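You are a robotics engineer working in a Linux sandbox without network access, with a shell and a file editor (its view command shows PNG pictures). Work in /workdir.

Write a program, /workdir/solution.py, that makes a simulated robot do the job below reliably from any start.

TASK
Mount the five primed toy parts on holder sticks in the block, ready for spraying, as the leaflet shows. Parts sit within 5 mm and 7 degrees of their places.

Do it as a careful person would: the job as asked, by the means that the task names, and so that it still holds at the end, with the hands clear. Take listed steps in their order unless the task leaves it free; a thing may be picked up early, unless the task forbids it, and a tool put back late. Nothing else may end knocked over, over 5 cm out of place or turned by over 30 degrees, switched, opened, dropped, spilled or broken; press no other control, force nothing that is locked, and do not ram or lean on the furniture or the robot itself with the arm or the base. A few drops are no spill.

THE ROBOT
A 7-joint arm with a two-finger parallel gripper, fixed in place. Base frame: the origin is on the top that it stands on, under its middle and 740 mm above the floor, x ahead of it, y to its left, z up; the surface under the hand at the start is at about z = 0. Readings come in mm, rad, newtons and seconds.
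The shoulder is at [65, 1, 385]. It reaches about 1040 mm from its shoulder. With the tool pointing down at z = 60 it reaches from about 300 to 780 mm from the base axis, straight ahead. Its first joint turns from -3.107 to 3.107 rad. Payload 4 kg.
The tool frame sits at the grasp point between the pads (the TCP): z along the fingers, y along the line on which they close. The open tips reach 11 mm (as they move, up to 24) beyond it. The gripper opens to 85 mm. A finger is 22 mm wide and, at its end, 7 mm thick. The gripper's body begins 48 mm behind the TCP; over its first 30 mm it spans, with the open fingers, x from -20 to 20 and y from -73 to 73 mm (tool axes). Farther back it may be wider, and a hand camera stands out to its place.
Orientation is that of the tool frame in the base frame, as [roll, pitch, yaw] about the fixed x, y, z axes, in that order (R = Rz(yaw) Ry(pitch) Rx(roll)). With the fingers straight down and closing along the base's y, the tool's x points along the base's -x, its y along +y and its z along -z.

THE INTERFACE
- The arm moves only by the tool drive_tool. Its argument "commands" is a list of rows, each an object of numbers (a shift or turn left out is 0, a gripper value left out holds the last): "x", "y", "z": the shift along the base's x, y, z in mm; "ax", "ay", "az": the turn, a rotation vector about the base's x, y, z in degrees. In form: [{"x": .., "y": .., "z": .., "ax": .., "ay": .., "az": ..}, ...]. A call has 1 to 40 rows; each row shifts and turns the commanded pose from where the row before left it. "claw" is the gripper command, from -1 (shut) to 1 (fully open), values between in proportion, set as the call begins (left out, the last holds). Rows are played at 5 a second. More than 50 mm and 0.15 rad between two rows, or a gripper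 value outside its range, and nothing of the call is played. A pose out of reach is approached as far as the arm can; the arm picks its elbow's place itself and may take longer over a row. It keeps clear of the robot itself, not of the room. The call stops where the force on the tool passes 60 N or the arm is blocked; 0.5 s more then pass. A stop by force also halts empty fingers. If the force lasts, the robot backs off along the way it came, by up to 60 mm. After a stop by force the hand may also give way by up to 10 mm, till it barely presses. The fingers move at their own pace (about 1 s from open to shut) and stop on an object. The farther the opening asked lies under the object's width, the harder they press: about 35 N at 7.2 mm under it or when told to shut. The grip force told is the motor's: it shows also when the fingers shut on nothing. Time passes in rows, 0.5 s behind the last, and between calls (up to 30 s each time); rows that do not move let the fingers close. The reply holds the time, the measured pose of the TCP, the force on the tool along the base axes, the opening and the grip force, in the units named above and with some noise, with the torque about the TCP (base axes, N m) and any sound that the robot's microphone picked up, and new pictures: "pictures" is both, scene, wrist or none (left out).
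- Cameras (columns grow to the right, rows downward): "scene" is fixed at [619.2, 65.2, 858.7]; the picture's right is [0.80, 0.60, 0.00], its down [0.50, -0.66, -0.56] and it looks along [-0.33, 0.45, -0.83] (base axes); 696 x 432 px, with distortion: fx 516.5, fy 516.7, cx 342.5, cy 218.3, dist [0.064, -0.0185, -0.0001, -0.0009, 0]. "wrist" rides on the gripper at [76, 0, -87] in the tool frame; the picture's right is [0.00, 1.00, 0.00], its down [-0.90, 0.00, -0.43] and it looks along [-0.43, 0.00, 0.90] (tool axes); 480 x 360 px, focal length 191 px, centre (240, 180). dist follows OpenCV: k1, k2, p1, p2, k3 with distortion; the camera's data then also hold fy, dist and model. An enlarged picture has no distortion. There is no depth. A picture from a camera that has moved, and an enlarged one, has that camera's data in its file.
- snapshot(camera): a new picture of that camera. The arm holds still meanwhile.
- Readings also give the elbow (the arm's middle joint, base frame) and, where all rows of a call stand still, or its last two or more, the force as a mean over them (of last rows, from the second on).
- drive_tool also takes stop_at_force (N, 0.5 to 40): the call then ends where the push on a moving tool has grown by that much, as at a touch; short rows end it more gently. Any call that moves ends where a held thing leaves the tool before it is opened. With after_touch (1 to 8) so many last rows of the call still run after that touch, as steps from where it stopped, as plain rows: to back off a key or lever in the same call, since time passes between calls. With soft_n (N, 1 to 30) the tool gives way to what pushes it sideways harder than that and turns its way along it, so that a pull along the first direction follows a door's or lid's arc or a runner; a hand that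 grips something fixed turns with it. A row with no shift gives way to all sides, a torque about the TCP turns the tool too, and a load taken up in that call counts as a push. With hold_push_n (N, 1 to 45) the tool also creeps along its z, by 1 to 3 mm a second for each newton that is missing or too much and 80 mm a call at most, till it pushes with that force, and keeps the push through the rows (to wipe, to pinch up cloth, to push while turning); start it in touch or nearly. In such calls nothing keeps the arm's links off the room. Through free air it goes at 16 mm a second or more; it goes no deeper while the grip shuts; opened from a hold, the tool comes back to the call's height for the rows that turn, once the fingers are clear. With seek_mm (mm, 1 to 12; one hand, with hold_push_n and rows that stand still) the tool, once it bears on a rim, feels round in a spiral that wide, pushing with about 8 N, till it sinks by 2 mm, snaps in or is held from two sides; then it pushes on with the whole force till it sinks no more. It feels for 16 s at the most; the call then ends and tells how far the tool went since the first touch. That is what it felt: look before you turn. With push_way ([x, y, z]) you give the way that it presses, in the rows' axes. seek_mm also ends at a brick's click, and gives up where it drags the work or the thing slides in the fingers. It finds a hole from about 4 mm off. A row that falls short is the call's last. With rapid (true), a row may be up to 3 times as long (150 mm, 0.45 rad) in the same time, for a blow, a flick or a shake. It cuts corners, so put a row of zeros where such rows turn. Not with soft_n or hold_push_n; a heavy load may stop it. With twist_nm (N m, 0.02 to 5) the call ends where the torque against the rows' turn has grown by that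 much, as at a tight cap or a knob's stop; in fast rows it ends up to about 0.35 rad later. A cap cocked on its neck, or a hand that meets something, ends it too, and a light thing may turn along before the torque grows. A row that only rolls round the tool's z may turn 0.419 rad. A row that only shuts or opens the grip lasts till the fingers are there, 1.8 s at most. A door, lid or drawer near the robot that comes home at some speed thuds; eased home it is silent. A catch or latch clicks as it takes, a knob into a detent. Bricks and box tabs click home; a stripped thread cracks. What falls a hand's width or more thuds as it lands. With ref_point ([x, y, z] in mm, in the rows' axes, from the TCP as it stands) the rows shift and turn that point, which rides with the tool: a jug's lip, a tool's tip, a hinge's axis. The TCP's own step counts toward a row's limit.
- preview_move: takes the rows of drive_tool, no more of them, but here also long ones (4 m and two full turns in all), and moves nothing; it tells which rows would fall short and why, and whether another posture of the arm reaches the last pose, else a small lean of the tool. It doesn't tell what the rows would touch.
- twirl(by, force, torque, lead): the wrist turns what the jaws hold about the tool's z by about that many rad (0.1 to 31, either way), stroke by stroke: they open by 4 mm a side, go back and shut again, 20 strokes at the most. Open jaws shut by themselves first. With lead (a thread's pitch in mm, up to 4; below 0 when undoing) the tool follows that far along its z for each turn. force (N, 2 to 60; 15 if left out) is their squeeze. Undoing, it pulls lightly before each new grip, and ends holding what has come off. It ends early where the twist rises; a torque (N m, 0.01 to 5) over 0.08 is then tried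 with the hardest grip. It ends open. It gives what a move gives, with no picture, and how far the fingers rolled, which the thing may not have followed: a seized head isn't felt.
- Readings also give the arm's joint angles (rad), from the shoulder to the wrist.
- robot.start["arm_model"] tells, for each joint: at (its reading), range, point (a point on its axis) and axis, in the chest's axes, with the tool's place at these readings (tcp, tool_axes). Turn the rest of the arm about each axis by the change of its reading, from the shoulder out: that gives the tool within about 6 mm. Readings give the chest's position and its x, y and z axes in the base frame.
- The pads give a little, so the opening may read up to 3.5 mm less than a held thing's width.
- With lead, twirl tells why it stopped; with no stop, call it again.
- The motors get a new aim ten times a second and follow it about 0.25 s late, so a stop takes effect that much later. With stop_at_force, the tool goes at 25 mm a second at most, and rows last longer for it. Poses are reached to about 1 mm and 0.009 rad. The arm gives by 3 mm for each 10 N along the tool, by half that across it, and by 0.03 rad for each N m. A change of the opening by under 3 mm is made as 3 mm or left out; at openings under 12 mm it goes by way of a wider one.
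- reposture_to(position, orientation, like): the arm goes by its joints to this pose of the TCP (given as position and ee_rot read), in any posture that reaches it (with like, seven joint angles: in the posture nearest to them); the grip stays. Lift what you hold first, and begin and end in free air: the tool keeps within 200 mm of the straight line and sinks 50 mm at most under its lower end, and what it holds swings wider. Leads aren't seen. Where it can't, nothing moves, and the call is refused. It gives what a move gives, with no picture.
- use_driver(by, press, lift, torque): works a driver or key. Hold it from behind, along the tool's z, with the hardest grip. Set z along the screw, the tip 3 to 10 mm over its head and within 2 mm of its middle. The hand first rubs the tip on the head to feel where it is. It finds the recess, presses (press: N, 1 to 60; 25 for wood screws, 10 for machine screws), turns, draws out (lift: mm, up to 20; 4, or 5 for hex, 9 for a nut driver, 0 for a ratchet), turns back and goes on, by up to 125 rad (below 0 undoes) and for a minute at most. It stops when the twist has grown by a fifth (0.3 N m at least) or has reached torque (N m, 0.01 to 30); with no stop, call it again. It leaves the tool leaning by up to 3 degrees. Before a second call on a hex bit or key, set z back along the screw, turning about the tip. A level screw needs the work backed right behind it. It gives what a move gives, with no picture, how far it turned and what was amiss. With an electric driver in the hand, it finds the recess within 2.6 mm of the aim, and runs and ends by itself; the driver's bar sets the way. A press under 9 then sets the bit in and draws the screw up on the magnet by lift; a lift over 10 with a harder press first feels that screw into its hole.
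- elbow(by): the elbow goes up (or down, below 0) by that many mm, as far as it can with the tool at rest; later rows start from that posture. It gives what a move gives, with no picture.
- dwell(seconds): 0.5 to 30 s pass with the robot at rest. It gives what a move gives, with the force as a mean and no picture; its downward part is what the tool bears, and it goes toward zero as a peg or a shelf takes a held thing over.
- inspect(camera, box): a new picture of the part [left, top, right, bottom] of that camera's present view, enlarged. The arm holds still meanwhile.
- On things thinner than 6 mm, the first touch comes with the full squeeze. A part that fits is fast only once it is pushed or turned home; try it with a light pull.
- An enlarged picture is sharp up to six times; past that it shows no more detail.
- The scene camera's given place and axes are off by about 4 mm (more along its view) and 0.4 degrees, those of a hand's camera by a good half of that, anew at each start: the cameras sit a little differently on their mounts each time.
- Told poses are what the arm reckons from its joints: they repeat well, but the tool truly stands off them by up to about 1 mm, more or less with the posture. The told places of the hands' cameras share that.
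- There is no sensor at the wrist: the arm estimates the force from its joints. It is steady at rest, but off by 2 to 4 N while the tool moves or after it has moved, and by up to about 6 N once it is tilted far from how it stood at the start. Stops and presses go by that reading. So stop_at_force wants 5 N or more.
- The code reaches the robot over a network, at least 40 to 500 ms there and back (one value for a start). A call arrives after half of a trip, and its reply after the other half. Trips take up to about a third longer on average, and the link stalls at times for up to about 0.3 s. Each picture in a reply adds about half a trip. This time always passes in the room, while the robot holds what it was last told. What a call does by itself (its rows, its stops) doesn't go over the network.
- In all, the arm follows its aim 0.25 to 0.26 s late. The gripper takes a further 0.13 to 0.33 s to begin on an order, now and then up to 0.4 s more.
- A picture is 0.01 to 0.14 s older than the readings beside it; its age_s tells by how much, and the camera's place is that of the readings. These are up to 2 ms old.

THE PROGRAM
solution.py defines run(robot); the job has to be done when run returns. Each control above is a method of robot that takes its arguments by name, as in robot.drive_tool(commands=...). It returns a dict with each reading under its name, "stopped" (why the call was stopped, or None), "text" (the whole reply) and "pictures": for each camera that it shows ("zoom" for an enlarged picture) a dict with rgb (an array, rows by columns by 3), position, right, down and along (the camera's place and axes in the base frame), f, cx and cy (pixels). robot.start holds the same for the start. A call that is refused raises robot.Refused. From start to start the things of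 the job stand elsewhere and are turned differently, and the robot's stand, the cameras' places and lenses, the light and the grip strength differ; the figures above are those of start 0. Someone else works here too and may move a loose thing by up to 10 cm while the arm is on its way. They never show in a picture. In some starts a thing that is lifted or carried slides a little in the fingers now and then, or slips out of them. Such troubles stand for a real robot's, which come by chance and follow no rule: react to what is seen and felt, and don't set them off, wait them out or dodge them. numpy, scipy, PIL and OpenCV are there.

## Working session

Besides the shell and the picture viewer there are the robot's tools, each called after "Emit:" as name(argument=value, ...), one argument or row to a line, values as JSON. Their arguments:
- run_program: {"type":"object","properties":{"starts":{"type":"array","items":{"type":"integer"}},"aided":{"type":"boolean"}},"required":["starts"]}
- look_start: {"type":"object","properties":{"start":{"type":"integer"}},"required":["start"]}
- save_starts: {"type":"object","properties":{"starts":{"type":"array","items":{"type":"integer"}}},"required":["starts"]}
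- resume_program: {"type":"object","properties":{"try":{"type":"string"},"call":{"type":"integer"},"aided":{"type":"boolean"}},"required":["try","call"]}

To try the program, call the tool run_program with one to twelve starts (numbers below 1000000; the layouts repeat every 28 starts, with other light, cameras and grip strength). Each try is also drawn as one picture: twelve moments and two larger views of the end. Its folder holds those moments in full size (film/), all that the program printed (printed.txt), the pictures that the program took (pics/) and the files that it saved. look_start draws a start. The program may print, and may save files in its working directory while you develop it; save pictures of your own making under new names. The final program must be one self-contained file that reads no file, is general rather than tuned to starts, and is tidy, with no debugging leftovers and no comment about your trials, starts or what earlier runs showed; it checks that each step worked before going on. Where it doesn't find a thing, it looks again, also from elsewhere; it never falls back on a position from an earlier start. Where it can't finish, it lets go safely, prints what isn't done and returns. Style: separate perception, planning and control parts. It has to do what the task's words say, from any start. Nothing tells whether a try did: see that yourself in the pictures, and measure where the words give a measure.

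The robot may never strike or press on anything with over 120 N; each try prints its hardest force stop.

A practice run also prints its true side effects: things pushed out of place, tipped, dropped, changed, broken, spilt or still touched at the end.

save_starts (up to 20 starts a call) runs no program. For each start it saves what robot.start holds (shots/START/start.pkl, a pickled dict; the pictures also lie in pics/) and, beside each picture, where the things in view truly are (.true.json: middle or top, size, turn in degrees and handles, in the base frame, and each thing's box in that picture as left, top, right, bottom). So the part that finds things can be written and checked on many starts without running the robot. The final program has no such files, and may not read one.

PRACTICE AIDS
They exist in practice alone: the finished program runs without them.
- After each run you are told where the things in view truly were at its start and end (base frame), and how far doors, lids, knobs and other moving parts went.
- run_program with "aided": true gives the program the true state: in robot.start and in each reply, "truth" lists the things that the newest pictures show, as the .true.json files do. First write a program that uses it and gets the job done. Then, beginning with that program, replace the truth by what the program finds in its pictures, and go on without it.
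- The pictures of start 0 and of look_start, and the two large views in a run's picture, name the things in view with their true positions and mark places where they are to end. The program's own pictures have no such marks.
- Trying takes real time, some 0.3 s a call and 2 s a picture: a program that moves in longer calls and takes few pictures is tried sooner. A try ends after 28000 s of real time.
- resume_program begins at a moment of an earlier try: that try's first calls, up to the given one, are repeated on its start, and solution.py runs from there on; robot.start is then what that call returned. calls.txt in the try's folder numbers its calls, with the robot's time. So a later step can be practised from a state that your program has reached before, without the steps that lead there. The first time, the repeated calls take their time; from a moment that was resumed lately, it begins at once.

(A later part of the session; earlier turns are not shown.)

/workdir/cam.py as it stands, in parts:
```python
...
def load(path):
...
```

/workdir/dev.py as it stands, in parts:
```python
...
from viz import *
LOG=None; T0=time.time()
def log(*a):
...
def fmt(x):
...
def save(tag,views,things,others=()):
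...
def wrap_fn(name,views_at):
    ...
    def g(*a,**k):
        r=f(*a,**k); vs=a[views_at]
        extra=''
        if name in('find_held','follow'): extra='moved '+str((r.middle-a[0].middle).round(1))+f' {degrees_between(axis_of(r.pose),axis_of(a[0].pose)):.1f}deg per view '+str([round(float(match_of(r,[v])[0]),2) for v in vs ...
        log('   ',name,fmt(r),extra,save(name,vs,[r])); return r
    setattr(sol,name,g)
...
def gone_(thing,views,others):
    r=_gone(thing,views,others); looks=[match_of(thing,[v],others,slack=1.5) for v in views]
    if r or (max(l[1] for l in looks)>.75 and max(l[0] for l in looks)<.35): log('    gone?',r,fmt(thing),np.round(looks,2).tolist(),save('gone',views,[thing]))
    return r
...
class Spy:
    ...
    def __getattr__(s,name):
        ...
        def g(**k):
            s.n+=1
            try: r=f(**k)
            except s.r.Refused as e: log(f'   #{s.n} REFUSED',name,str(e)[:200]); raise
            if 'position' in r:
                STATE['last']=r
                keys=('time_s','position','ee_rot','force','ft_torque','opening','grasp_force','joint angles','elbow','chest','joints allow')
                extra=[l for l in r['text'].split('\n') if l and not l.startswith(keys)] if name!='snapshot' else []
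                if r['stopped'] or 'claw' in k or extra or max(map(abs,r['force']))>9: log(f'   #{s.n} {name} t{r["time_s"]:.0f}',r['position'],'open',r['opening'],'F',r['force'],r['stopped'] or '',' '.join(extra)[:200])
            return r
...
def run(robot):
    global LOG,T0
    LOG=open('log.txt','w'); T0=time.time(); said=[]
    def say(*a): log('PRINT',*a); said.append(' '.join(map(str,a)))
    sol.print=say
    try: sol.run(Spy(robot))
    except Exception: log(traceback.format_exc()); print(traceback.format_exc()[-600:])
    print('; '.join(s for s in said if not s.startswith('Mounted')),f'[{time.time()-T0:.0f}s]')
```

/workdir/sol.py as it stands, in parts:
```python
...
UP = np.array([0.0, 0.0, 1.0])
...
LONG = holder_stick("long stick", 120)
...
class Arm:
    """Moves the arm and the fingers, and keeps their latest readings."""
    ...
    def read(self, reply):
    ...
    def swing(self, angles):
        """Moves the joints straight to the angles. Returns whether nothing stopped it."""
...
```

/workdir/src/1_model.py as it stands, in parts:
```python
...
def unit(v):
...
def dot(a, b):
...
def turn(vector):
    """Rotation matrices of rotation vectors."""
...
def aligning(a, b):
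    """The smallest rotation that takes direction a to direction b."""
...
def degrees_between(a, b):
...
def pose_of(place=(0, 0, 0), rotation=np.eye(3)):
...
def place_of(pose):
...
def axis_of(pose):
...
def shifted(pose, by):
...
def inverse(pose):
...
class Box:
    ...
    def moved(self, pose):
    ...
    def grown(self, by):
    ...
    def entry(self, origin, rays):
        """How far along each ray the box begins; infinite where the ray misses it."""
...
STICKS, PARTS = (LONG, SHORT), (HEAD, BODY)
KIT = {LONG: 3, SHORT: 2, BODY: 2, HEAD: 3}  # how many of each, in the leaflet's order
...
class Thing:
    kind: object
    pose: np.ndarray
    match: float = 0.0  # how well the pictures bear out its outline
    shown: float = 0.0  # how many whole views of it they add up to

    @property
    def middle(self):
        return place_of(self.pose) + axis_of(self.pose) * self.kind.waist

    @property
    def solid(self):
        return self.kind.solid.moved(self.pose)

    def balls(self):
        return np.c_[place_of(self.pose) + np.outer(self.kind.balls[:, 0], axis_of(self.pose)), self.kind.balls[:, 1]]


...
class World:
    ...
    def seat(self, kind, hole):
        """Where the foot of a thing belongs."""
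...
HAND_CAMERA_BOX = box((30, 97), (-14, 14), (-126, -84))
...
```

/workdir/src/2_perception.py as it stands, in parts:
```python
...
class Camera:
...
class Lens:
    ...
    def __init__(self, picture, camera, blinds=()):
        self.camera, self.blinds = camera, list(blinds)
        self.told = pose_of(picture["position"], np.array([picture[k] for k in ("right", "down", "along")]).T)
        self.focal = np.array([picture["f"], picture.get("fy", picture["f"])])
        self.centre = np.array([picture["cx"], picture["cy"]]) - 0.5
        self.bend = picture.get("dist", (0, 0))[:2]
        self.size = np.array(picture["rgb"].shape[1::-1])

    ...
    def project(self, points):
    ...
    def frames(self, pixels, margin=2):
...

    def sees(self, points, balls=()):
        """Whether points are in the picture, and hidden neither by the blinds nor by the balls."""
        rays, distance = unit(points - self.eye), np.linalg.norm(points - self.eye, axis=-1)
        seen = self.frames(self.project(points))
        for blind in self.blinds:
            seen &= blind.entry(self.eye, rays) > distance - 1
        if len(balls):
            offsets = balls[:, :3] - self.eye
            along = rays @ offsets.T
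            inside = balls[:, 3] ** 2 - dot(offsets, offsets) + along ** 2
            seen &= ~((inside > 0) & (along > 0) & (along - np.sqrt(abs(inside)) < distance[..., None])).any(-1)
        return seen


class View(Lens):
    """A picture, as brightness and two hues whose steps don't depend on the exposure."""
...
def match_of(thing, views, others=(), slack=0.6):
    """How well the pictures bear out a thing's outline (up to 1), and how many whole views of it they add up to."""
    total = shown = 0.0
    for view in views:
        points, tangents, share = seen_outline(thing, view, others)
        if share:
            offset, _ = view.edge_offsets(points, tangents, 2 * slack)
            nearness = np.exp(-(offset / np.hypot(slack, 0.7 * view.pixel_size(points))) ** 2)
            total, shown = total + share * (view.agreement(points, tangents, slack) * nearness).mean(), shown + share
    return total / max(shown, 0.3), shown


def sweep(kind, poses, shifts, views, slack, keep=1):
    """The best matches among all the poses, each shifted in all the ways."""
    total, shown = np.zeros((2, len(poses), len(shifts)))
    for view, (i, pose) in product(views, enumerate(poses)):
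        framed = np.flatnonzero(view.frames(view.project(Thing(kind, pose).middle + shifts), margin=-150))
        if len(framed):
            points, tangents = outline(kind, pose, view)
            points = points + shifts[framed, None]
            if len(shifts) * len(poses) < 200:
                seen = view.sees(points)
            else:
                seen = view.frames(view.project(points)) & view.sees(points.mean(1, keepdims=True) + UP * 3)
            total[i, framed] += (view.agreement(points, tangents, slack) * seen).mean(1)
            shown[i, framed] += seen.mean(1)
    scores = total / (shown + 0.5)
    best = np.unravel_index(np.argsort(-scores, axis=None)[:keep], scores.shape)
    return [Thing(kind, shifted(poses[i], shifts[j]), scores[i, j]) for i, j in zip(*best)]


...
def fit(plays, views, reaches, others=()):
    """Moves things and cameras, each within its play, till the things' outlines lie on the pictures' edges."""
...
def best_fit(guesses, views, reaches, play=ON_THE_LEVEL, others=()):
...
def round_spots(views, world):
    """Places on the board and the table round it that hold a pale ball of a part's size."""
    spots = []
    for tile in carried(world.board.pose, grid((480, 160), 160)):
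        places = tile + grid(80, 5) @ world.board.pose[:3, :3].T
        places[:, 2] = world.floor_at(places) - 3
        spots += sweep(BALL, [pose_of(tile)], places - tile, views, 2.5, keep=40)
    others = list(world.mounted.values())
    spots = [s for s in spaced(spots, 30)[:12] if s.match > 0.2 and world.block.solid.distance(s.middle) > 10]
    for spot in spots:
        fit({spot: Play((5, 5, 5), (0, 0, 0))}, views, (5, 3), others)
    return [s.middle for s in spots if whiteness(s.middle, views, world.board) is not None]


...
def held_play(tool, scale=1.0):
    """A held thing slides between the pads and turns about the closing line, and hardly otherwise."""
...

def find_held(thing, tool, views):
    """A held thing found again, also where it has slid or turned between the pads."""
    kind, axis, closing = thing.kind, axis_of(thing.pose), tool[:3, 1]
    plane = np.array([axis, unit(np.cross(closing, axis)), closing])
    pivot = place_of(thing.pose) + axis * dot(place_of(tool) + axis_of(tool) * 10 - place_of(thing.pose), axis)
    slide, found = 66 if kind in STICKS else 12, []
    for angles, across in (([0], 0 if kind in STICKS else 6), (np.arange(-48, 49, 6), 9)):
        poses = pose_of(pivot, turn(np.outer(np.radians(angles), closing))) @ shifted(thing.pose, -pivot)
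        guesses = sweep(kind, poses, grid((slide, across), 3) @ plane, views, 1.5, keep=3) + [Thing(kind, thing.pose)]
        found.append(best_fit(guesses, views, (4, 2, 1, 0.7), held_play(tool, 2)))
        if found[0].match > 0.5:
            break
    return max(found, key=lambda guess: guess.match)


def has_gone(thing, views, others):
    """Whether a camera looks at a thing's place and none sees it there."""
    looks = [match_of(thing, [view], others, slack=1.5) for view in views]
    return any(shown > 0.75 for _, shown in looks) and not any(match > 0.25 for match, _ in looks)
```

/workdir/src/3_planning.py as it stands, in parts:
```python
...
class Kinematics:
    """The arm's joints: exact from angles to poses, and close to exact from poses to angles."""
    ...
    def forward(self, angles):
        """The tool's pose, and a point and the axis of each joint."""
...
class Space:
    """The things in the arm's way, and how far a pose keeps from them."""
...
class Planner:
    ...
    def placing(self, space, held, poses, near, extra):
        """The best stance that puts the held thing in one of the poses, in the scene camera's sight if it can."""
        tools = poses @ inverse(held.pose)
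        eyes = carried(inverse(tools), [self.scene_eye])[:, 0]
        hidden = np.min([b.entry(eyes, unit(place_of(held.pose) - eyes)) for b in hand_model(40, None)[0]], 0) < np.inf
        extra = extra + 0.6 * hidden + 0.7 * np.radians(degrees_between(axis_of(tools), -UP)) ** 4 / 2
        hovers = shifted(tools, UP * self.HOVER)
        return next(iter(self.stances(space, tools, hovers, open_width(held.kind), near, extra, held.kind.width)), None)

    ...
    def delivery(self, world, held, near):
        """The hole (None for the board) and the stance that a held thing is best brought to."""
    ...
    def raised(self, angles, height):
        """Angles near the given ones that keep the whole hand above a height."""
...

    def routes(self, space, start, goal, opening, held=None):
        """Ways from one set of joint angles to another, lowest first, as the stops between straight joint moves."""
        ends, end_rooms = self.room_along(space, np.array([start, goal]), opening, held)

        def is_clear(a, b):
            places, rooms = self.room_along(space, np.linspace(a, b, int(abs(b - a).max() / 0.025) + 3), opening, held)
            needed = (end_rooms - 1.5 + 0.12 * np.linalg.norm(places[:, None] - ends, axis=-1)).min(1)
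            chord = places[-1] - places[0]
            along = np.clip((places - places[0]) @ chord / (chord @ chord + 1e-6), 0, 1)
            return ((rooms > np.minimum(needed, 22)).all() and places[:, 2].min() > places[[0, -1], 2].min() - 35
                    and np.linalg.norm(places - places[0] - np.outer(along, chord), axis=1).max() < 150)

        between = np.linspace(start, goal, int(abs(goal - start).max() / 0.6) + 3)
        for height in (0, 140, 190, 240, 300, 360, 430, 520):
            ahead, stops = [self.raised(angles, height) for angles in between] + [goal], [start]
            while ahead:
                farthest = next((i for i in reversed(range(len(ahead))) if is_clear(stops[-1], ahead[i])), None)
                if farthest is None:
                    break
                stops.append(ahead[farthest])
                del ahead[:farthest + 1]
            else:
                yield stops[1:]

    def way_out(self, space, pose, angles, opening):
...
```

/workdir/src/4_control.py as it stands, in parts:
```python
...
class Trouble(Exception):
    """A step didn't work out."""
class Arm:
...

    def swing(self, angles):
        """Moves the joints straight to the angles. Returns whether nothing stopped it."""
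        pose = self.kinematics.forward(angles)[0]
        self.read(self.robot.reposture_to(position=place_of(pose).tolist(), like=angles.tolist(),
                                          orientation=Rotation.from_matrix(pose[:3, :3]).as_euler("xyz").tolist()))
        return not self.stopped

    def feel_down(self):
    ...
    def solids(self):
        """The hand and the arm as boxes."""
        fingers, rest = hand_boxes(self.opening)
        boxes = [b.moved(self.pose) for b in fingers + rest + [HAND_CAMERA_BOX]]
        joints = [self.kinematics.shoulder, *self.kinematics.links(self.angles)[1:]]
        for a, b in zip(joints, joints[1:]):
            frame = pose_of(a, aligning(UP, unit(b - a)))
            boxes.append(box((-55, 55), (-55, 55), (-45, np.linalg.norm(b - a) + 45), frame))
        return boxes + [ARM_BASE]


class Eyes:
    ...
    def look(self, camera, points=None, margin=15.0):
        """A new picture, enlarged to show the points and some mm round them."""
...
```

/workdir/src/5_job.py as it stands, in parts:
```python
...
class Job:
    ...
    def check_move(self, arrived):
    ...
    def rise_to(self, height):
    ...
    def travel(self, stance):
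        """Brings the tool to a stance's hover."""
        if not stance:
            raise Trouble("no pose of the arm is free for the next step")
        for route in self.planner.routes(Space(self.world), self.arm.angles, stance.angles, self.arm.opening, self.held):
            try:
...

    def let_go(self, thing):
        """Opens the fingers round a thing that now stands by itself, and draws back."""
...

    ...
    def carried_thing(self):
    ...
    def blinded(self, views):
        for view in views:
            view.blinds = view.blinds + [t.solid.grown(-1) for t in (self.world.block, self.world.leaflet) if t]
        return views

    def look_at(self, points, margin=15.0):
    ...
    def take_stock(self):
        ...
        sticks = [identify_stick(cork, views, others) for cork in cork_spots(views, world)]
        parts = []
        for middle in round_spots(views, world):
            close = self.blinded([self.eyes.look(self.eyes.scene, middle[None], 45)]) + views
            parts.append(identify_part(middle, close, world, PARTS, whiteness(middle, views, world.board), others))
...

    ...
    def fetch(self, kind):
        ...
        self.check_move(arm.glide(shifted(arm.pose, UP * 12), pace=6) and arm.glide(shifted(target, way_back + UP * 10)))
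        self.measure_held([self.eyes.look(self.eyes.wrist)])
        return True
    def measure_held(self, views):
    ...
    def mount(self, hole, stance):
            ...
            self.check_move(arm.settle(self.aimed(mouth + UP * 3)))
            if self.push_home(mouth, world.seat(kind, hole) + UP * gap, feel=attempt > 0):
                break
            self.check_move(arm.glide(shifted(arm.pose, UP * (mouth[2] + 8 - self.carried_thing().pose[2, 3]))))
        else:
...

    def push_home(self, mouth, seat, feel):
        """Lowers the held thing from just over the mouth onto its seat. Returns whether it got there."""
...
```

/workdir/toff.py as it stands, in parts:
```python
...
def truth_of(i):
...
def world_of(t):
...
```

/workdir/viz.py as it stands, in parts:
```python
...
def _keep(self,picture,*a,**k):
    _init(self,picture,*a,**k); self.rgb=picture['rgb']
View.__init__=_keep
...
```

```bash
cd /workdir && cat > solution.py <<'EOF'
import sys; sys.path.insert(0,'/workdir')
from viz import *
from toff import truth_of,world_of
def run(robot):
    s0=pickle.load(open('/workdir/shots/16/start.pkl','rb')); now=robot.dwell(seconds=.5)
    class R: pass
    arm=Arm.__new__(Arm); arm.robot=robot; arm.kinematics=Kinematics(s0); arm.read(now)
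    w=world_of(truth_of(16)); w.rack_known=True; w.loose=w.loose[2:]
    P=Planner(arm.kinematics,s0['pictures']['scene']['position'])
    for tilt in (105.3,):
        ax=np.array([0,-np.sin(np.radians(tilt)),np.cos(np.radians(tilt))])
        held=Thing(LONG,inverse(arm.pose)@pose_of(np.array([478.9,207.4,73.2])-75*ax,aligning(UP,ax)))
        hole,st=P.delivery(w,held,arm.angles); print(hole,st.angles,place_of(st.hover),axis_of(st.hover))
        for n,r in enumerate(P.routes(Space(w),arm.angles,st.angles,7.6,held)):
            print('route',[q.round(2).tolist() for q in r])
            if n==0: break
        q0=arm.angles.copy()
        for t in (1,.8,.6,.4,.2,.4,.6,.8,1):
            q=P.raised(q0+(st.angles-q0)*t,200 if t<1 else 0)
            try: arm.swing(q); print(t,'ok',(arm.angles-q).round(2))
            except robot.Refused as e: print(t,'refused',q,place_of(arm.kinematics.forward(q)[0]))
EOF
sed -i 's/^    w.walls=.*$/    w.rack_known=True/; /^    w.saddles=/d' toff.py; grep -n "rack_known\|saddles" toff.py
```

```text
13:    w.rack_known=True
```

Emit:
resume_program(
  try="017_start16",
  call=135,
)

```text
start 16: the program ran to its end; ended at 311 s after 10 calls; force stops 0; side effects: batch stick0 is still touched; picture: runs/018_start16/film.png
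truly, at the start (base frame, mm): stick block middle [353.0, 433.0, 32.0], turned 90.0 degrees; long holder stick middle [481.0, 222.0, 25.0], turned 180.0 degrees; long holder stick middle [385.0, 223.0, 25.0], turned 180.0 degrees; long holder stick middle [289.0, 224.0, 25.0], turned 180.0 degrees; short holder stick middle [433.0, 242.0, 25.0], turned 180.0 degrees; short holder stick middle [337.0, 242.0, 25.0], turned 180.0 degrees; primed toy head middle [480.0, 463.0, 34.0], turned -31.0 degrees; primed toy head middle [377.0, 608.0, 34.0], turned 58.0 degrees; primed toy head middle [272.0, 697.0, 34.0], turned 131.0 degrees; primed toy body middle [254.0, 424.0, 37.0], turned -38.0 degrees; primed toy body middle [357.0, 728.0, 37.0], turned 71.0 degrees; work board middle [383.0, 433.0, 12.0], turned 90.0 degrees; spraying stand leaflet middle [91.0, 479.0, 133.0], turned 95.0 degrees
truly, at the end (base frame, mm): stick block middle [353.0, 433.0, 32.0], turned 90.0 degrees; long holder stick middle [338.0, 494.0, 138.0], turned -33.0 degrees; long holder stick middle [332.0, 490.0, 59.0], turned -7.0 degrees; long holder stick middle [289.0, 224.0, 25.0], turned 180.0 degrees; short holder stick middle [433.0, 242.0, 25.0], turned 180.0 degrees; short holder stick middle [337.0, 242.0, 25.0], turned 180.0 degrees; primed toy head middle [480.0, 463.0, 34.0], turned -31.0 degrees; primed toy head middle [377.0, 608.0, 34.0], turned 58.0 degrees; primed toy head middle [272.0, 697.0, 34.0], turned 131.0 degrees; primed toy body middle [254.0, 424.0, 37.0], turned -38.0 degrees; primed toy body middle [357.0, 728.0, 37.0], turned 71.0 degrees; work board middle [383.0, 433.0, 12.0], turned 90.0 degrees; spraying stand leaflet middle [91.0, 479.0, 133.0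], turned 95.0 degrees
2 [ 0.52  1.16 -0.    1.47  1.95 -1.28  2.6 ] [349.11 480.17 150.17] [-0.59  0.69 -0.42]
route [[0.52, 1.16, -0.0, 1.47, 1.95, -1.28, 2.6]]
1 refused [ 0.52  1.16 -0.    1.47  1.95 -1.28  2.6 ] [348.55 480.86 149.99]
0.8 refused [ 0.37  0.93 -0.05  1.66  1.93 -1.17  2.  ] [393.2  438.98 227.07]
0.6 ok [-0.01 -0.   -0.02 -0.    0.01  0.01 -0.01]
0.4 ok [-0.   -0.   -0.01 -0.    0.01  0.01 -0.01]
0.2 ok [-0.  0. -0. -0.  0. -0. -0.]
0.4 ok [-0.02  0.   -0.02 -0.    0.01  0.01 -0.  ]
0.6 ok [-0.01  0.   -0.01  0.    0.    0.01 -0.  ]
0.8 ok [-0.02  0.   -0.03 -0.    0.02  0.02 -0.01]
1 ok [-0.02  0.   -0.03 -0.    0.02  0.02 -0.01]
```

```bash
cd /workdir && python3 - <<'EOF'
s=open('solution.py').read()
a=s.index("        for t in (1,.8")
s=s[:a]+'''        d=st.angles-q0
        def tryit(tag,q):
            pl=place_of(arm.kinematics.forward(np.linspace(arm.angles,q,30))[0]); ch=pl[-1]-pl[0]; al=np.clip((pl-pl[0])@ch/(ch@ch+1e-6),0,1)
            info=f'sink {min(pl[0,2],pl[-1,2])-pl[:,2].min():.0f} stray {np.linalg.norm(pl-pl[0]-np.outer(al,ch),axis=1).max():.0f}'
            try: arm.swing(q); print(tag,'ok',info); return True
            except robot.Refused as e: print(tag,'refused',info); return False
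        for t in (.5,.65,.72,.8,.9):
            if tryit(f't{t}',q0+d*t): tryit(' back',q0)
        for j in (2.4,3.0):
            q=q0.copy(); q[6]+=j
            if tryit(f'q7+{j}',q): tryit(' back',q0)
        q=st.angles.copy(); q[6]=q0[6]
        if tryit('no q7',q): tryit(' back',q0)
        tryit('half',q0+d*.5); tryit('rest',q0+d); tryit('all back',q0)
'''
open('solution.py','w').write(s)
EOF
```

```text
(no output)
```

Emit:
resume_program(
  try="017_start16",
  call=135,
)

```text
start 16: the program ran to its end; ended at 364 s after 17 calls; force stops 0; side effects: batch stick0 is still touched; picture: runs/019_start16/film.png
truly, at the start (base frame, mm): stick block middle [353.0, 433.0, 32.0], turned 90.0 degrees; long holder stick middle [481.0, 222.0, 25.0], turned 180.0 degrees; long holder stick middle [385.0, 223.0, 25.0], turned 180.0 degrees; long holder stick middle [289.0, 224.0, 25.0], turned 180.0 degrees; short holder stick middle [433.0, 242.0, 25.0], turned 180.0 degrees; short holder stick middle [337.0, 242.0, 25.0], turned 180.0 degrees; primed toy head middle [480.0, 463.0, 34.0], turned -31.0 degrees; primed toy head middle [377.0, 608.0, 34.0], turned 58.0 degrees; primed toy head middle [272.0, 697.0, 34.0], turned 131.0 degrees; primed toy body middle [254.0, 424.0, 37.0], turned -38.0 degrees; primed toy body middle [357.0, 728.0, 37.0], turned 71.0 degrees; work board middle [383.0, 433.0, 12.0], turned 90.0 degrees; spraying stand leaflet middle [91.0, 479.0, 133.0], turned 95.0 degrees
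truly, at the end (base frame, mm): stick block middle [353.0, 433.0, 32.0], turned 90.0 degrees; long holder stick middle [338.0, 493.0, 139.0], turned -34.0 degrees; long holder stick middle [332.0, 490.0, 59.0], turned -7.0 degrees; long holder stick middle [289.0, 224.0, 25.0], turned 180.0 degrees; short holder stick middle [433.0, 242.0, 25.0], turned 180.0 degrees; short holder stick middle [337.0, 242.0, 25.0], turned 180.0 degrees; primed toy head middle [480.0, 463.0, 34.0], turned -31.0 degrees; primed toy head middle [377.0, 608.0, 34.0], turned 58.0 degrees; primed toy head middle [272.0, 697.0, 34.0], turned 131.0 degrees; primed toy body middle [254.0, 424.0, 37.0], turned -38.0 degrees; primed toy body middle [357.0, 728.0, 37.0], turned 71.0 degrees; work board middle [383.0, 433.0, 12.0], turned 90.0 degrees; spraying stand leaflet middle [91.0, 479.0, 133.0], turned 95.0 degrees
2 [ 0.51  1.16 -0.    1.47  1.95 -1.28  2.6 ] [349.36 480.03 150.41] [-0.59  0.69 -0.42]
route [[0.51, 1.16, -0.0, 1.47, 1.95, -1.28, 2.6]]
t0.5 ok sink 0 stray 9
 back ok sink 0 stray 9
t0.65 ok sink 0 stray 16
 back ok sink 0 stray 16
t0.72 ok sink 0 stray 19
 back ok sink 0 stray 19
t0.8 refused sink 0 stray 24
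t0.9 refused sink 0 stray 30
q7+2.4 ok sink 0 stray 0
 back ok sink 0 stray 0
q7+3.0 refused sink 0 stray 0
no q7 ok sink 0 stray 36
 back ok sink 0 stray 36
half ok sink 0 stray 9
rest ok sink 0 stray 9
all back refused sink 0 stray 35
```

```bash
cd /workdir
python3 - <<'EOF'
p='/workdir/src/2_perception.py'; s=open(p).read()
a=s.index('    def sees(self'); b=s.index('        if len(balls):')
s=s[:a]+'''    def add_blinds(self, boxes):
        self.blinds, self.range_map = self.blinds + boxes, None

    def free_range(self, rays):
        return np.min([np.full(rays.shape[:-1], 1e4)] + [blind.entry(self.eye, rays) for blind in self.blinds], 0)

    def sees(self, points, balls=()):
        """Whether points are in the picture, and hidden neither by the blinds nor by the balls."""
        pixels, distance = self.project(points), np.sqrt(dot(points - self.eye, points - self.eye))
        if distance.size > 2000:
            if self.range_map is None:
                flat = (np.moveaxis(np.mgrid[2:self.size[0]:4, 2:self.size[1]:4], 0, -1) - self.centre) / self.focal
                self.range_map = self.free_range(unit(np.insert(flat, 2, 1, -1) @ self.pose[:3, :3].T))
            cells = np.clip(pixels.astype(int) // 4, 0, np.subtract(self.range_map.shape, 1))
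            return self.frames(pixels) & (self.range_map[cells[..., 0], cells[..., 1]] > distance - 5)
        rays = (points - self.eye) / distance[..., None]
        seen = self.frames(pixels) & (self.free_range(rays) > distance - 1)
'''+s[b:]
s=s.replace("        self.camera, self.blinds = camera, list(blinds)\n","        self.camera, self.blinds, self.range_map = camera, list(blinds), None\n")
s=s.replace('''            if len(shifts) * len(poses) < 200:
                seen = view.sees(points)
            else:
                seen = view.frames(view.project(points)) & view.sees(points.mean(1, keepdims=True) + UP * 3)
''','''            seen = view.sees(points)
''')
a=s.index('def find_held('); b=s.index('def has_gone')
s=s[:a]+'''def find_held(thing, tool, views):
    """A held thing found again. It counts as having slid or turned only if that explains the pictures much better."""
    kind, axis, closing = thing.kind, axis_of(thing.pose), tool[:3, 1]
    plane = np.array([axis, unit(np.cross(closing, axis)), closing])
    pivot = place_of(thing.pose) + axis * dot(place_of(tool) + axis_of(tool) * 10 - place_of(thing.pose), axis)
    best = best_fit([Thing(kind, thing.pose)], views, (3, 2, 1, 0.7), held_play(tool))
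    to_beat = best.evidence + 0.06
    for angles, across in (([0], 0 if kind in STICKS else 6), (np.arange(-48, 49, 6), 9)):
        poses = pose_of(pivot, turn(np.outer(np.radians(angles), closing))) @ shifted(thing.pose, -pivot)
        for guess in sweep(kind, poses, grid((66 if kind in STICKS else 12, across), 3) @ plane, views, 1.5, keep=3):
            fit({guess: held_play(tool, 2)}, views, (4, 2, 1, 0.7))
            if guess.evidence > to_beat:
                best, to_beat = guess, guess.evidence
        if is_borne_out(best, views, 0.4):
            break
    return best


def is_borne_out(thing, views, least, others=()):
    """Whether some view shows a fair part of a thing, and every such view matches it."""
    matches = [match for match, shown in (match_of(thing, [view], others) for view in views) if shown >= 0.2]
    return bool(matches) and min(matches) > least


'''+s[b:]
s=s.replace("    return total / max(shown, 0.3), shown","    return total / max(shown, 0.2), shown")
s=s.replace("if s.match > 0.2 and world","if s.match > 0.25 and world")
open(p,'w').write(s)

p='/workdir/src/1_model.py'; s=open(p).read()
s=s.replace('''    @property
    def solid(self):''','''    @property
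    def evidence(self):
        return self.shown * (self.match - 0.2)

    @property
    def solid(self):''')
open(p,'w').write(s)

p='/workdir/src/3_planning.py'; s=open(p).read()
s=s.replace('''        def is_clear(a, b):
''','''        def is_clear(a, b):
            if abs(b - a).max() > 1.6:
                return False
''')
s=s.replace("extra = extra + 0.6 * hidden +","extra = extra + (1.5 if held.kind in STICKS else 0.6) * hidden +")
open(p,'w').write(s)

p='/workdir/src/4_control.py'; s=open(p).read()
s=s.replace("boxes = [b.moved(self.pose) for b in fingers + rest + [HAND_CAMERA_BOX]]","boxes = [b.grown(1.5).moved(self.pose) for b in fingers + rest + [HAND_CAMERA_BOX]]")
s=s.replace('''    def swing(self, angles):
        """Moves the joints straight to the angles. Returns whether nothing stopped it."""
        pose = self.kinematics.forward(angles)[0]
        self.read(self.robot.reposture_to(position=place_of(pose).tolist(), like=angles.tolist(),
                                          orientation=Rotation.from_matrix(pose[:3, :3]).as_euler("xyz").tolist()))
        return not self.stopped
''','''    def swing(self, angles, splits=2):
        """Moves the joints straight to the angles, in halves if that is refused. Returns whether nothing stopped it."""
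        pose = self.kinematics.forward(angles)[0]
        try:
            self.read(self.robot.reposture_to(position=place_of(pose).tolist(), like=angles.tolist(),
                                              orientation=Rotation.from_matrix(pose[:3, :3]).as_euler("xyz").tolist()))
        except self.robot.Refused:
            if not splits:
                raise
            return self.swing((self.angles + angles) / 2, splits - 1) and self.swing(angles, splits - 1)
        return not self.stopped
''')
open(p,'w').write(s)

p='/workdir/src/5_job.py'; s=open(p).read()
a=s.index('        for route in self.planner.routes'); b=s.index('    def let_go')
s=s[:a]+'''        route = self.planner.route(Space(self.world), self.arm.angles, stance.angles, self.arm.opening, self.held)
        self.planner.shunned.append(stance.pose)
        if not route:
            self.rise_to(self.arm.pose[2, 3] + 60)
            raise Trouble("no free way to the next pose")
        for angles in route:
            self.check_move(self.arm.swing(angles))
        self.planner.shunned.pop()

'''+s[b:]
s=s.replace("            view.blinds = view.blinds + [t.solid.grown(-1) for t in (self.world.block, self.world.leaflet) if t]","            view.add_blinds([t.solid.grown(-1) for t in (self.world.block, self.world.leaflet) if t])")
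s=s.replace("        self.measure_held([self.eyes.look(self.eyes.wrist)])","        self.measure_held(self.look_at(self.carried_thing().balls()[:, :3], 45))")
s=s.replace('''        parts = []
        for middle in round_spots(views, world):
''','''        parts, missing = [], sum(KIT[kind] for kind in PARTS) - sum(thing.kind in PARTS for thing in others)
        for middle in round_spots(views, world):
            if sum(part.match > 1.3 * self.SEEN for part in parts) >= missing:
                break
''')
s=s.replace('''            if self.push_home(mouth, world.seat(kind, hole) + UP * gap, feel=attempt > 0):
                break
''','''            if self.push_home(mouth, world.seat(kind, hole) + UP * gap, feel=attempt > 0) and self.looks_seated(hole, gap):
                break
''')
s=s.replace('''    def push_home(self''','''    def looks_seated(self, hole, gap):
        """Whether the pictures show the held thing on its seat, and not pushed aside in the fingers."""
        self.measure_held(self.look_at(self.carried_thing().balls()[:, :3], 30))
        thing = self.carried_thing()
        off = place_of(thing.pose) - self.world.seat(thing.kind, hole)
        return np.linalg.norm(off[:2]) < 4 and off[2] < gap + 6 and degrees_between(axis_of(thing.pose), UP) < 8

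    def push_home(self''')
open(p,'w').write(s)

p='/workdir/src/3_planning.py'; s=open(p).read()
s=s.replace('''    def routes(self, space, start, goal, opening, held=None):
        """Ways from one set of joint angles to another, lowest first, as the stops between straight joint moves."""''','''    def route(self, space, start, goal, opening, held=None):
        """The lowest free way from one set of joint angles to another, as the stops between straight joint moves."""''')
s=s.replace("                yield stops[1:]\n","                return stops[1:]\n        return None\n")
open(p,'w').write(s)

p='/workdir/dev.py'; s=open(p).read()
s=s.replace("""        log('   ',name,fmt(r),extra,save(name,vs,[r])); return r""","""        tag=save(name,vs,[r]); log('   ',name,fmt(r),extra,tag)
        if name=='find_held': pickle.dump(dict(kind=a[0].kind.name,pose=a[0].pose,tool=a[1],views=[pack(v) for v in vs]),open(tag+'.pkl','wb'))
        return r""")
s=s.replace("str([round(float(match_of(r,[v])[0]),2) for v in vs])","str(np.round([match_of(r,[v]) for v in vs],2).tolist())")
s=s.replace("""and max(l[0]""","""and max(l[0]""").replace("r['stopped'] or '',' '.join(extra)[:200])","(r['stopped'] or '')[:70],' '.join(l for l in extra if not l.startswith(('mean force','stopped in')))[:200])")
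s=s.replace("if name!='snapshot' else []","if name!='snapshot' else []\n                extra=[l for l in extra if not l.startswith(('mean force','stopped in'))]")
s=s.replace("    sol.print=say\n","    sol.print=say; Job.MOST_TROUBLES=TROUBLES\n").replace("LOG=None;","TROUBLES=4; LOG=None;")
open(p,'w').write(s)
p='/workdir/viz.py'; s=open(p).read()
s=s.replace("self.rgb=picture['rgb']","self.rgb=picture['rgb']; self.picture=picture")
s+='''
def pack(v): return dict(picture=v.picture,cam=(v.camera.name,v.camera.pose),blinds=[(b.frame,b.low,b.high) for b in v.blinds])
def unpack(d): return View(d['picture'],Camera(*d['cam']),[Box(*b) for b in d['blinds']])
KINDS={k.name:k for k in KIT}
'''
open(p,'w').write(s)
EOF
python3 build.py; cp wrapper.py solution.py; python3 -c "import solution"
```

```text
(no output)
```

Emit:
run_program(
  starts=[16],
)

```text
start 16: the program ran to its end; ended at 669 s after 422 calls; force stops 0; side effects: none; picture: runs/020_start16/film.png
truly, at the start (base frame, mm): stick block middle [353.0, 433.0, 32.0], turned 90.0 degrees; long holder stick middle [481.0, 222.0, 25.0], turned 180.0 degrees; long holder stick middle [385.0, 223.0, 25.0], turned 180.0 degrees; long holder stick middle [289.0, 224.0, 25.0], turned 180.0 degrees; short holder stick middle [433.0, 242.0, 25.0], turned 180.0 degrees; short holder stick middle [337.0, 242.0, 25.0], turned 180.0 degrees; primed toy head middle [480.0, 463.0, 34.0], turned -31.0 degrees; primed toy head middle [377.0, 608.0, 34.0], turned 58.0 degrees; primed toy head middle [272.0, 697.0, 34.0], turned 131.0 degrees; primed toy body middle [254.0, 424.0, 37.0], turned -38.0 degrees; primed toy body middle [357.0, 728.0, 37.0], turned 71.0 degrees; work board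 middle [383.0, 433.0, 12.0], turned 90.0 degrees; spraying stand leaflet middle [91.0, 479.0, 133.0], turned 95.0 degrees
truly, at the end (base frame, mm): stick block middle [353.0, 433.0, 32.0], turned 90.0 degrees; long holder stick middle [331.0, 504.0, 87.0], turned -64.0 degrees; long holder stick middle [331.0, 433.0, 87.0], turned -55.0 degrees; long holder stick middle [330.0, 364.0, 87.0], turned -149.0 degrees; short holder stick middle [375.0, 398.0, 68.0], turned -6.0 degrees; short holder stick middle [375.0, 468.0, 68.0], turned -6.0 degrees; primed toy head middle [332.0, 504.0, 152.0], turned -10.0 degrees; primed toy head middle [331.0, 433.0, 152.0], turned 39.0 degrees; primed toy head middle [330.0, 363.0, 152.0], turned 121.0 degrees; primed toy body middle [374.0, 397.0, 117.0], turned -99.0 degrees; primed toy body middle [375.0, 468.0, 117.0], turned 161.0 degrees; work board middle [383.0, 433.0, 12.0], turned 90.0 degrees; spraying stand leaflet middle [91.0, 479.0, 133.0], turned 95.0 degrees
All five parts are mounted. [631s]
```

```bash
cd /workdir; ls; wc -l src/*.py; cat dev.py wrapper.py
```

```text
__pycache__
build.py
cam.py
collect.py
dev.py
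exp1.py
mont.py
my
pics
prof.py
runs
shots
sol.py
solution.py
src
start0
t1.py
t2.py
t3.py
t4.py
t5.py
toff.py
viz.py
wrapper.py
xkin.py
xlib.py
  288 src/1_model.py
  480 src/2_perception.py
  375 src/3_planning.py
   95 src/4_control.py
  386 src/5_job.py
 1624 total
"""Development wrapper: logs what the job does and keeps every view with the fits made on it."""
import sys,time,pickle,traceback; sys.path.insert(0,'/workdir')
import sol, viz
from viz import *
TROUBLES=4; LOG=None; T0=time.time()
def log(*a):
    print(f'{time.time()-T0:5.0f}',*a,file=LOG,flush=True)
def fmt(x):
    if isinstance(x,Thing): return f'{x.kind.name[:5]}@{x.middle.round(1)}t{degrees_between(axis_of(x.pose),UP):.1f}m{x.match:.2f}s{x.shown:.1f}'
    return str(x)
STATE={'n':0,'depth':0,'job':None}
def save(tag,views,things,others=()):
    ims=[]
    for v in views[:6]:
        im=draw(v,things,balls=()); ims.append(cv2.resize(im,(int(im.shape[1]*360/im.shape[0]),360),interpolation=cv2.INTER_AREA))
    STATE['n']+=1; name=f'o{STATE["n"]:03d}_{tag}'; mont(ims,min(len(ims),3),name+'.jpg'); return name
def wrap_fn(name,views_at):
    f=getattr(sol,name)
    def g(*a,**k):
        r=f(*a,**k); vs=a[views_at]
        extra=''
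        if name in('find_held','follow'): extra='moved '+str((r.middle-a[0].middle).round(1))+f' {degrees_between(axis_of(r.pose),axis_of(a[0].pose)):.1f}deg per view '+str(np.round([match_of(r,[v]) for v in vs],2).tolist())
        tag=save(name,vs,[r]); log('   ',name,fmt(r),extra,tag)
        if name=='find_held': pickle.dump(dict(kind=a[0].kind.name,pose=a[0].pose,tool=a[1],views=[pack(v) for v in vs]),open(tag+'.pkl','wb'))
        return r
    setattr(sol,name,g)
for n,i in (('find_board',0),('find_block',0),('find_leaflet',0),('identify_part',1),('identify_stick',1),('follow',1),('find_held',2)): wrap_fn(n,i)
_fit=sol.fit
def fit_(plays,views,reaches,others=()):
    before={b:b.pose.copy() for b in plays}; _fit(plays,views,reaches,others)
    if len(plays)>1:
        th=[b for b in plays if isinstance(b,Thing)]
        log('    joint',' | '.join((fmt(b) if b in th else b.name)+' d'+str((place_of(b.pose)-place_of(before[b])).round(1))+f'{np.degrees(np.linalg.norm(pose_error(b.pose,before[b])[1])):.1f}' for b in plays),save('joint',views,th))
sol.fit=fit_
_gone=sol.has_gone
def gone_(thing,views,others):
    r=_gone(thing,views,others); looks=[match_of(thing,[v],others,slack=1.5) for v in views]
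    if r or (max(l[1] for l in looks)>.75 and max(l[0] for l in looks)<.35): log('    gone?',r,fmt(thing),np.round(looks,2).tolist(),save('gone',views,[thing]))
    return r
sol.has_gone=gone_
def wrap_m(cls,name,after=None):
    f=getattr(cls,name)
    def g(self,*a,**k):
        if not after: log(name,*[fmt(x) if isinstance(x,Thing) else getattr(x,'name',x if isinstance(x,(int,float)) else '') for x in a])
        r=f(self,*a,**k)
        if after: after(self,r,*a,**k)
        return r
    setattr(cls,name,g)
for n in ('survey','get_bearings','fetch','mount','set_down','wind_up'): wrap_m(Job,n)
wrap_m(Job,'take_stock',lambda s,r:log('  stock',[fmt(t) for t in s.world.loose],[(k[0].name[:5],k[1]) for k in s.world.mounted]))
wrap_m(Job,'travel',lambda s,r,st:log(f'  travel cost {st.cost:.1f} tilt {degrees_between(axis_of(st.pose),-UP):.0f}',s.arm.angles))
wrap_m(Job,'push_home',lambda s,r,mouth,seat,feel:log('  push',r,'foot-seat',(place_of(s.carried_thing().pose)-seat).round(1),'F',STATE['last'].get('force')))
wrap_m(Job,'book',lambda s,r,t,key:log('  book',r,(t.middle-s.world.seat(*key)-UP*t.kind.waist).round(1),f'{degrees_between(axis_of(t.pose),UP):.1f}'))
class Spy:
    def __init__(s,r): s.r=r; s.start=r.start; s.Refused=r.Refused; s.n=0
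    def __getattr__(s,name):
        f=getattr(s.r,name)
        def g(**k):
            s.n+=1
            try: r=f(**k)
            except s.r.Refused as e: log(f'   #{s.n} REFUSED',name,str(e)[:200]); raise
            if 'position' in r:
                STATE['last']=r
                keys=('time_s','position','ee_rot','force','ft_torque','opening','grasp_force','joint angles','elbow','chest','joints allow')
                extra=[l for l in r['text'].split('\n') if l and not l.startswith(keys)] if name!='snapshot' else []
                extra=[l for l in extra if not l.startswith(('mean force','stopped in'))]
                if r['stopped'] or 'claw' in k or extra or max(map(abs,r['force']))>9: log(f'   #{s.n} {name} t{r["time_s"]:.0f}',r['position'],'open',r['opening'],'F',r['force'],(r['stopped'] or '')[:70],' '.join(l for l in extra if not l.startswith(('mean force','stopped in')))[:200])
            return r
        return g
def run(robot):
    global LOG,T0
    LOG=open('log.txt','w'); T0=time.time(); said=[]
    def say(*a): log('PRINT',*a); said.append(' '.join(map(str,a)))
    sol.print=say; Job.MOST_TROUBLES=TROUBLES
    try: sol.run(Spy(robot))
    except Exception: log(traceback.format_exc()); print(traceback.format_exc()[-600:])
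    print('; '.join(s for s in said if not s.startswith('Mounted')),f'[{time.time()-T0:.0f}s]')
import sys; sys.path.insert(0,'/workdir')
from dev import run
```

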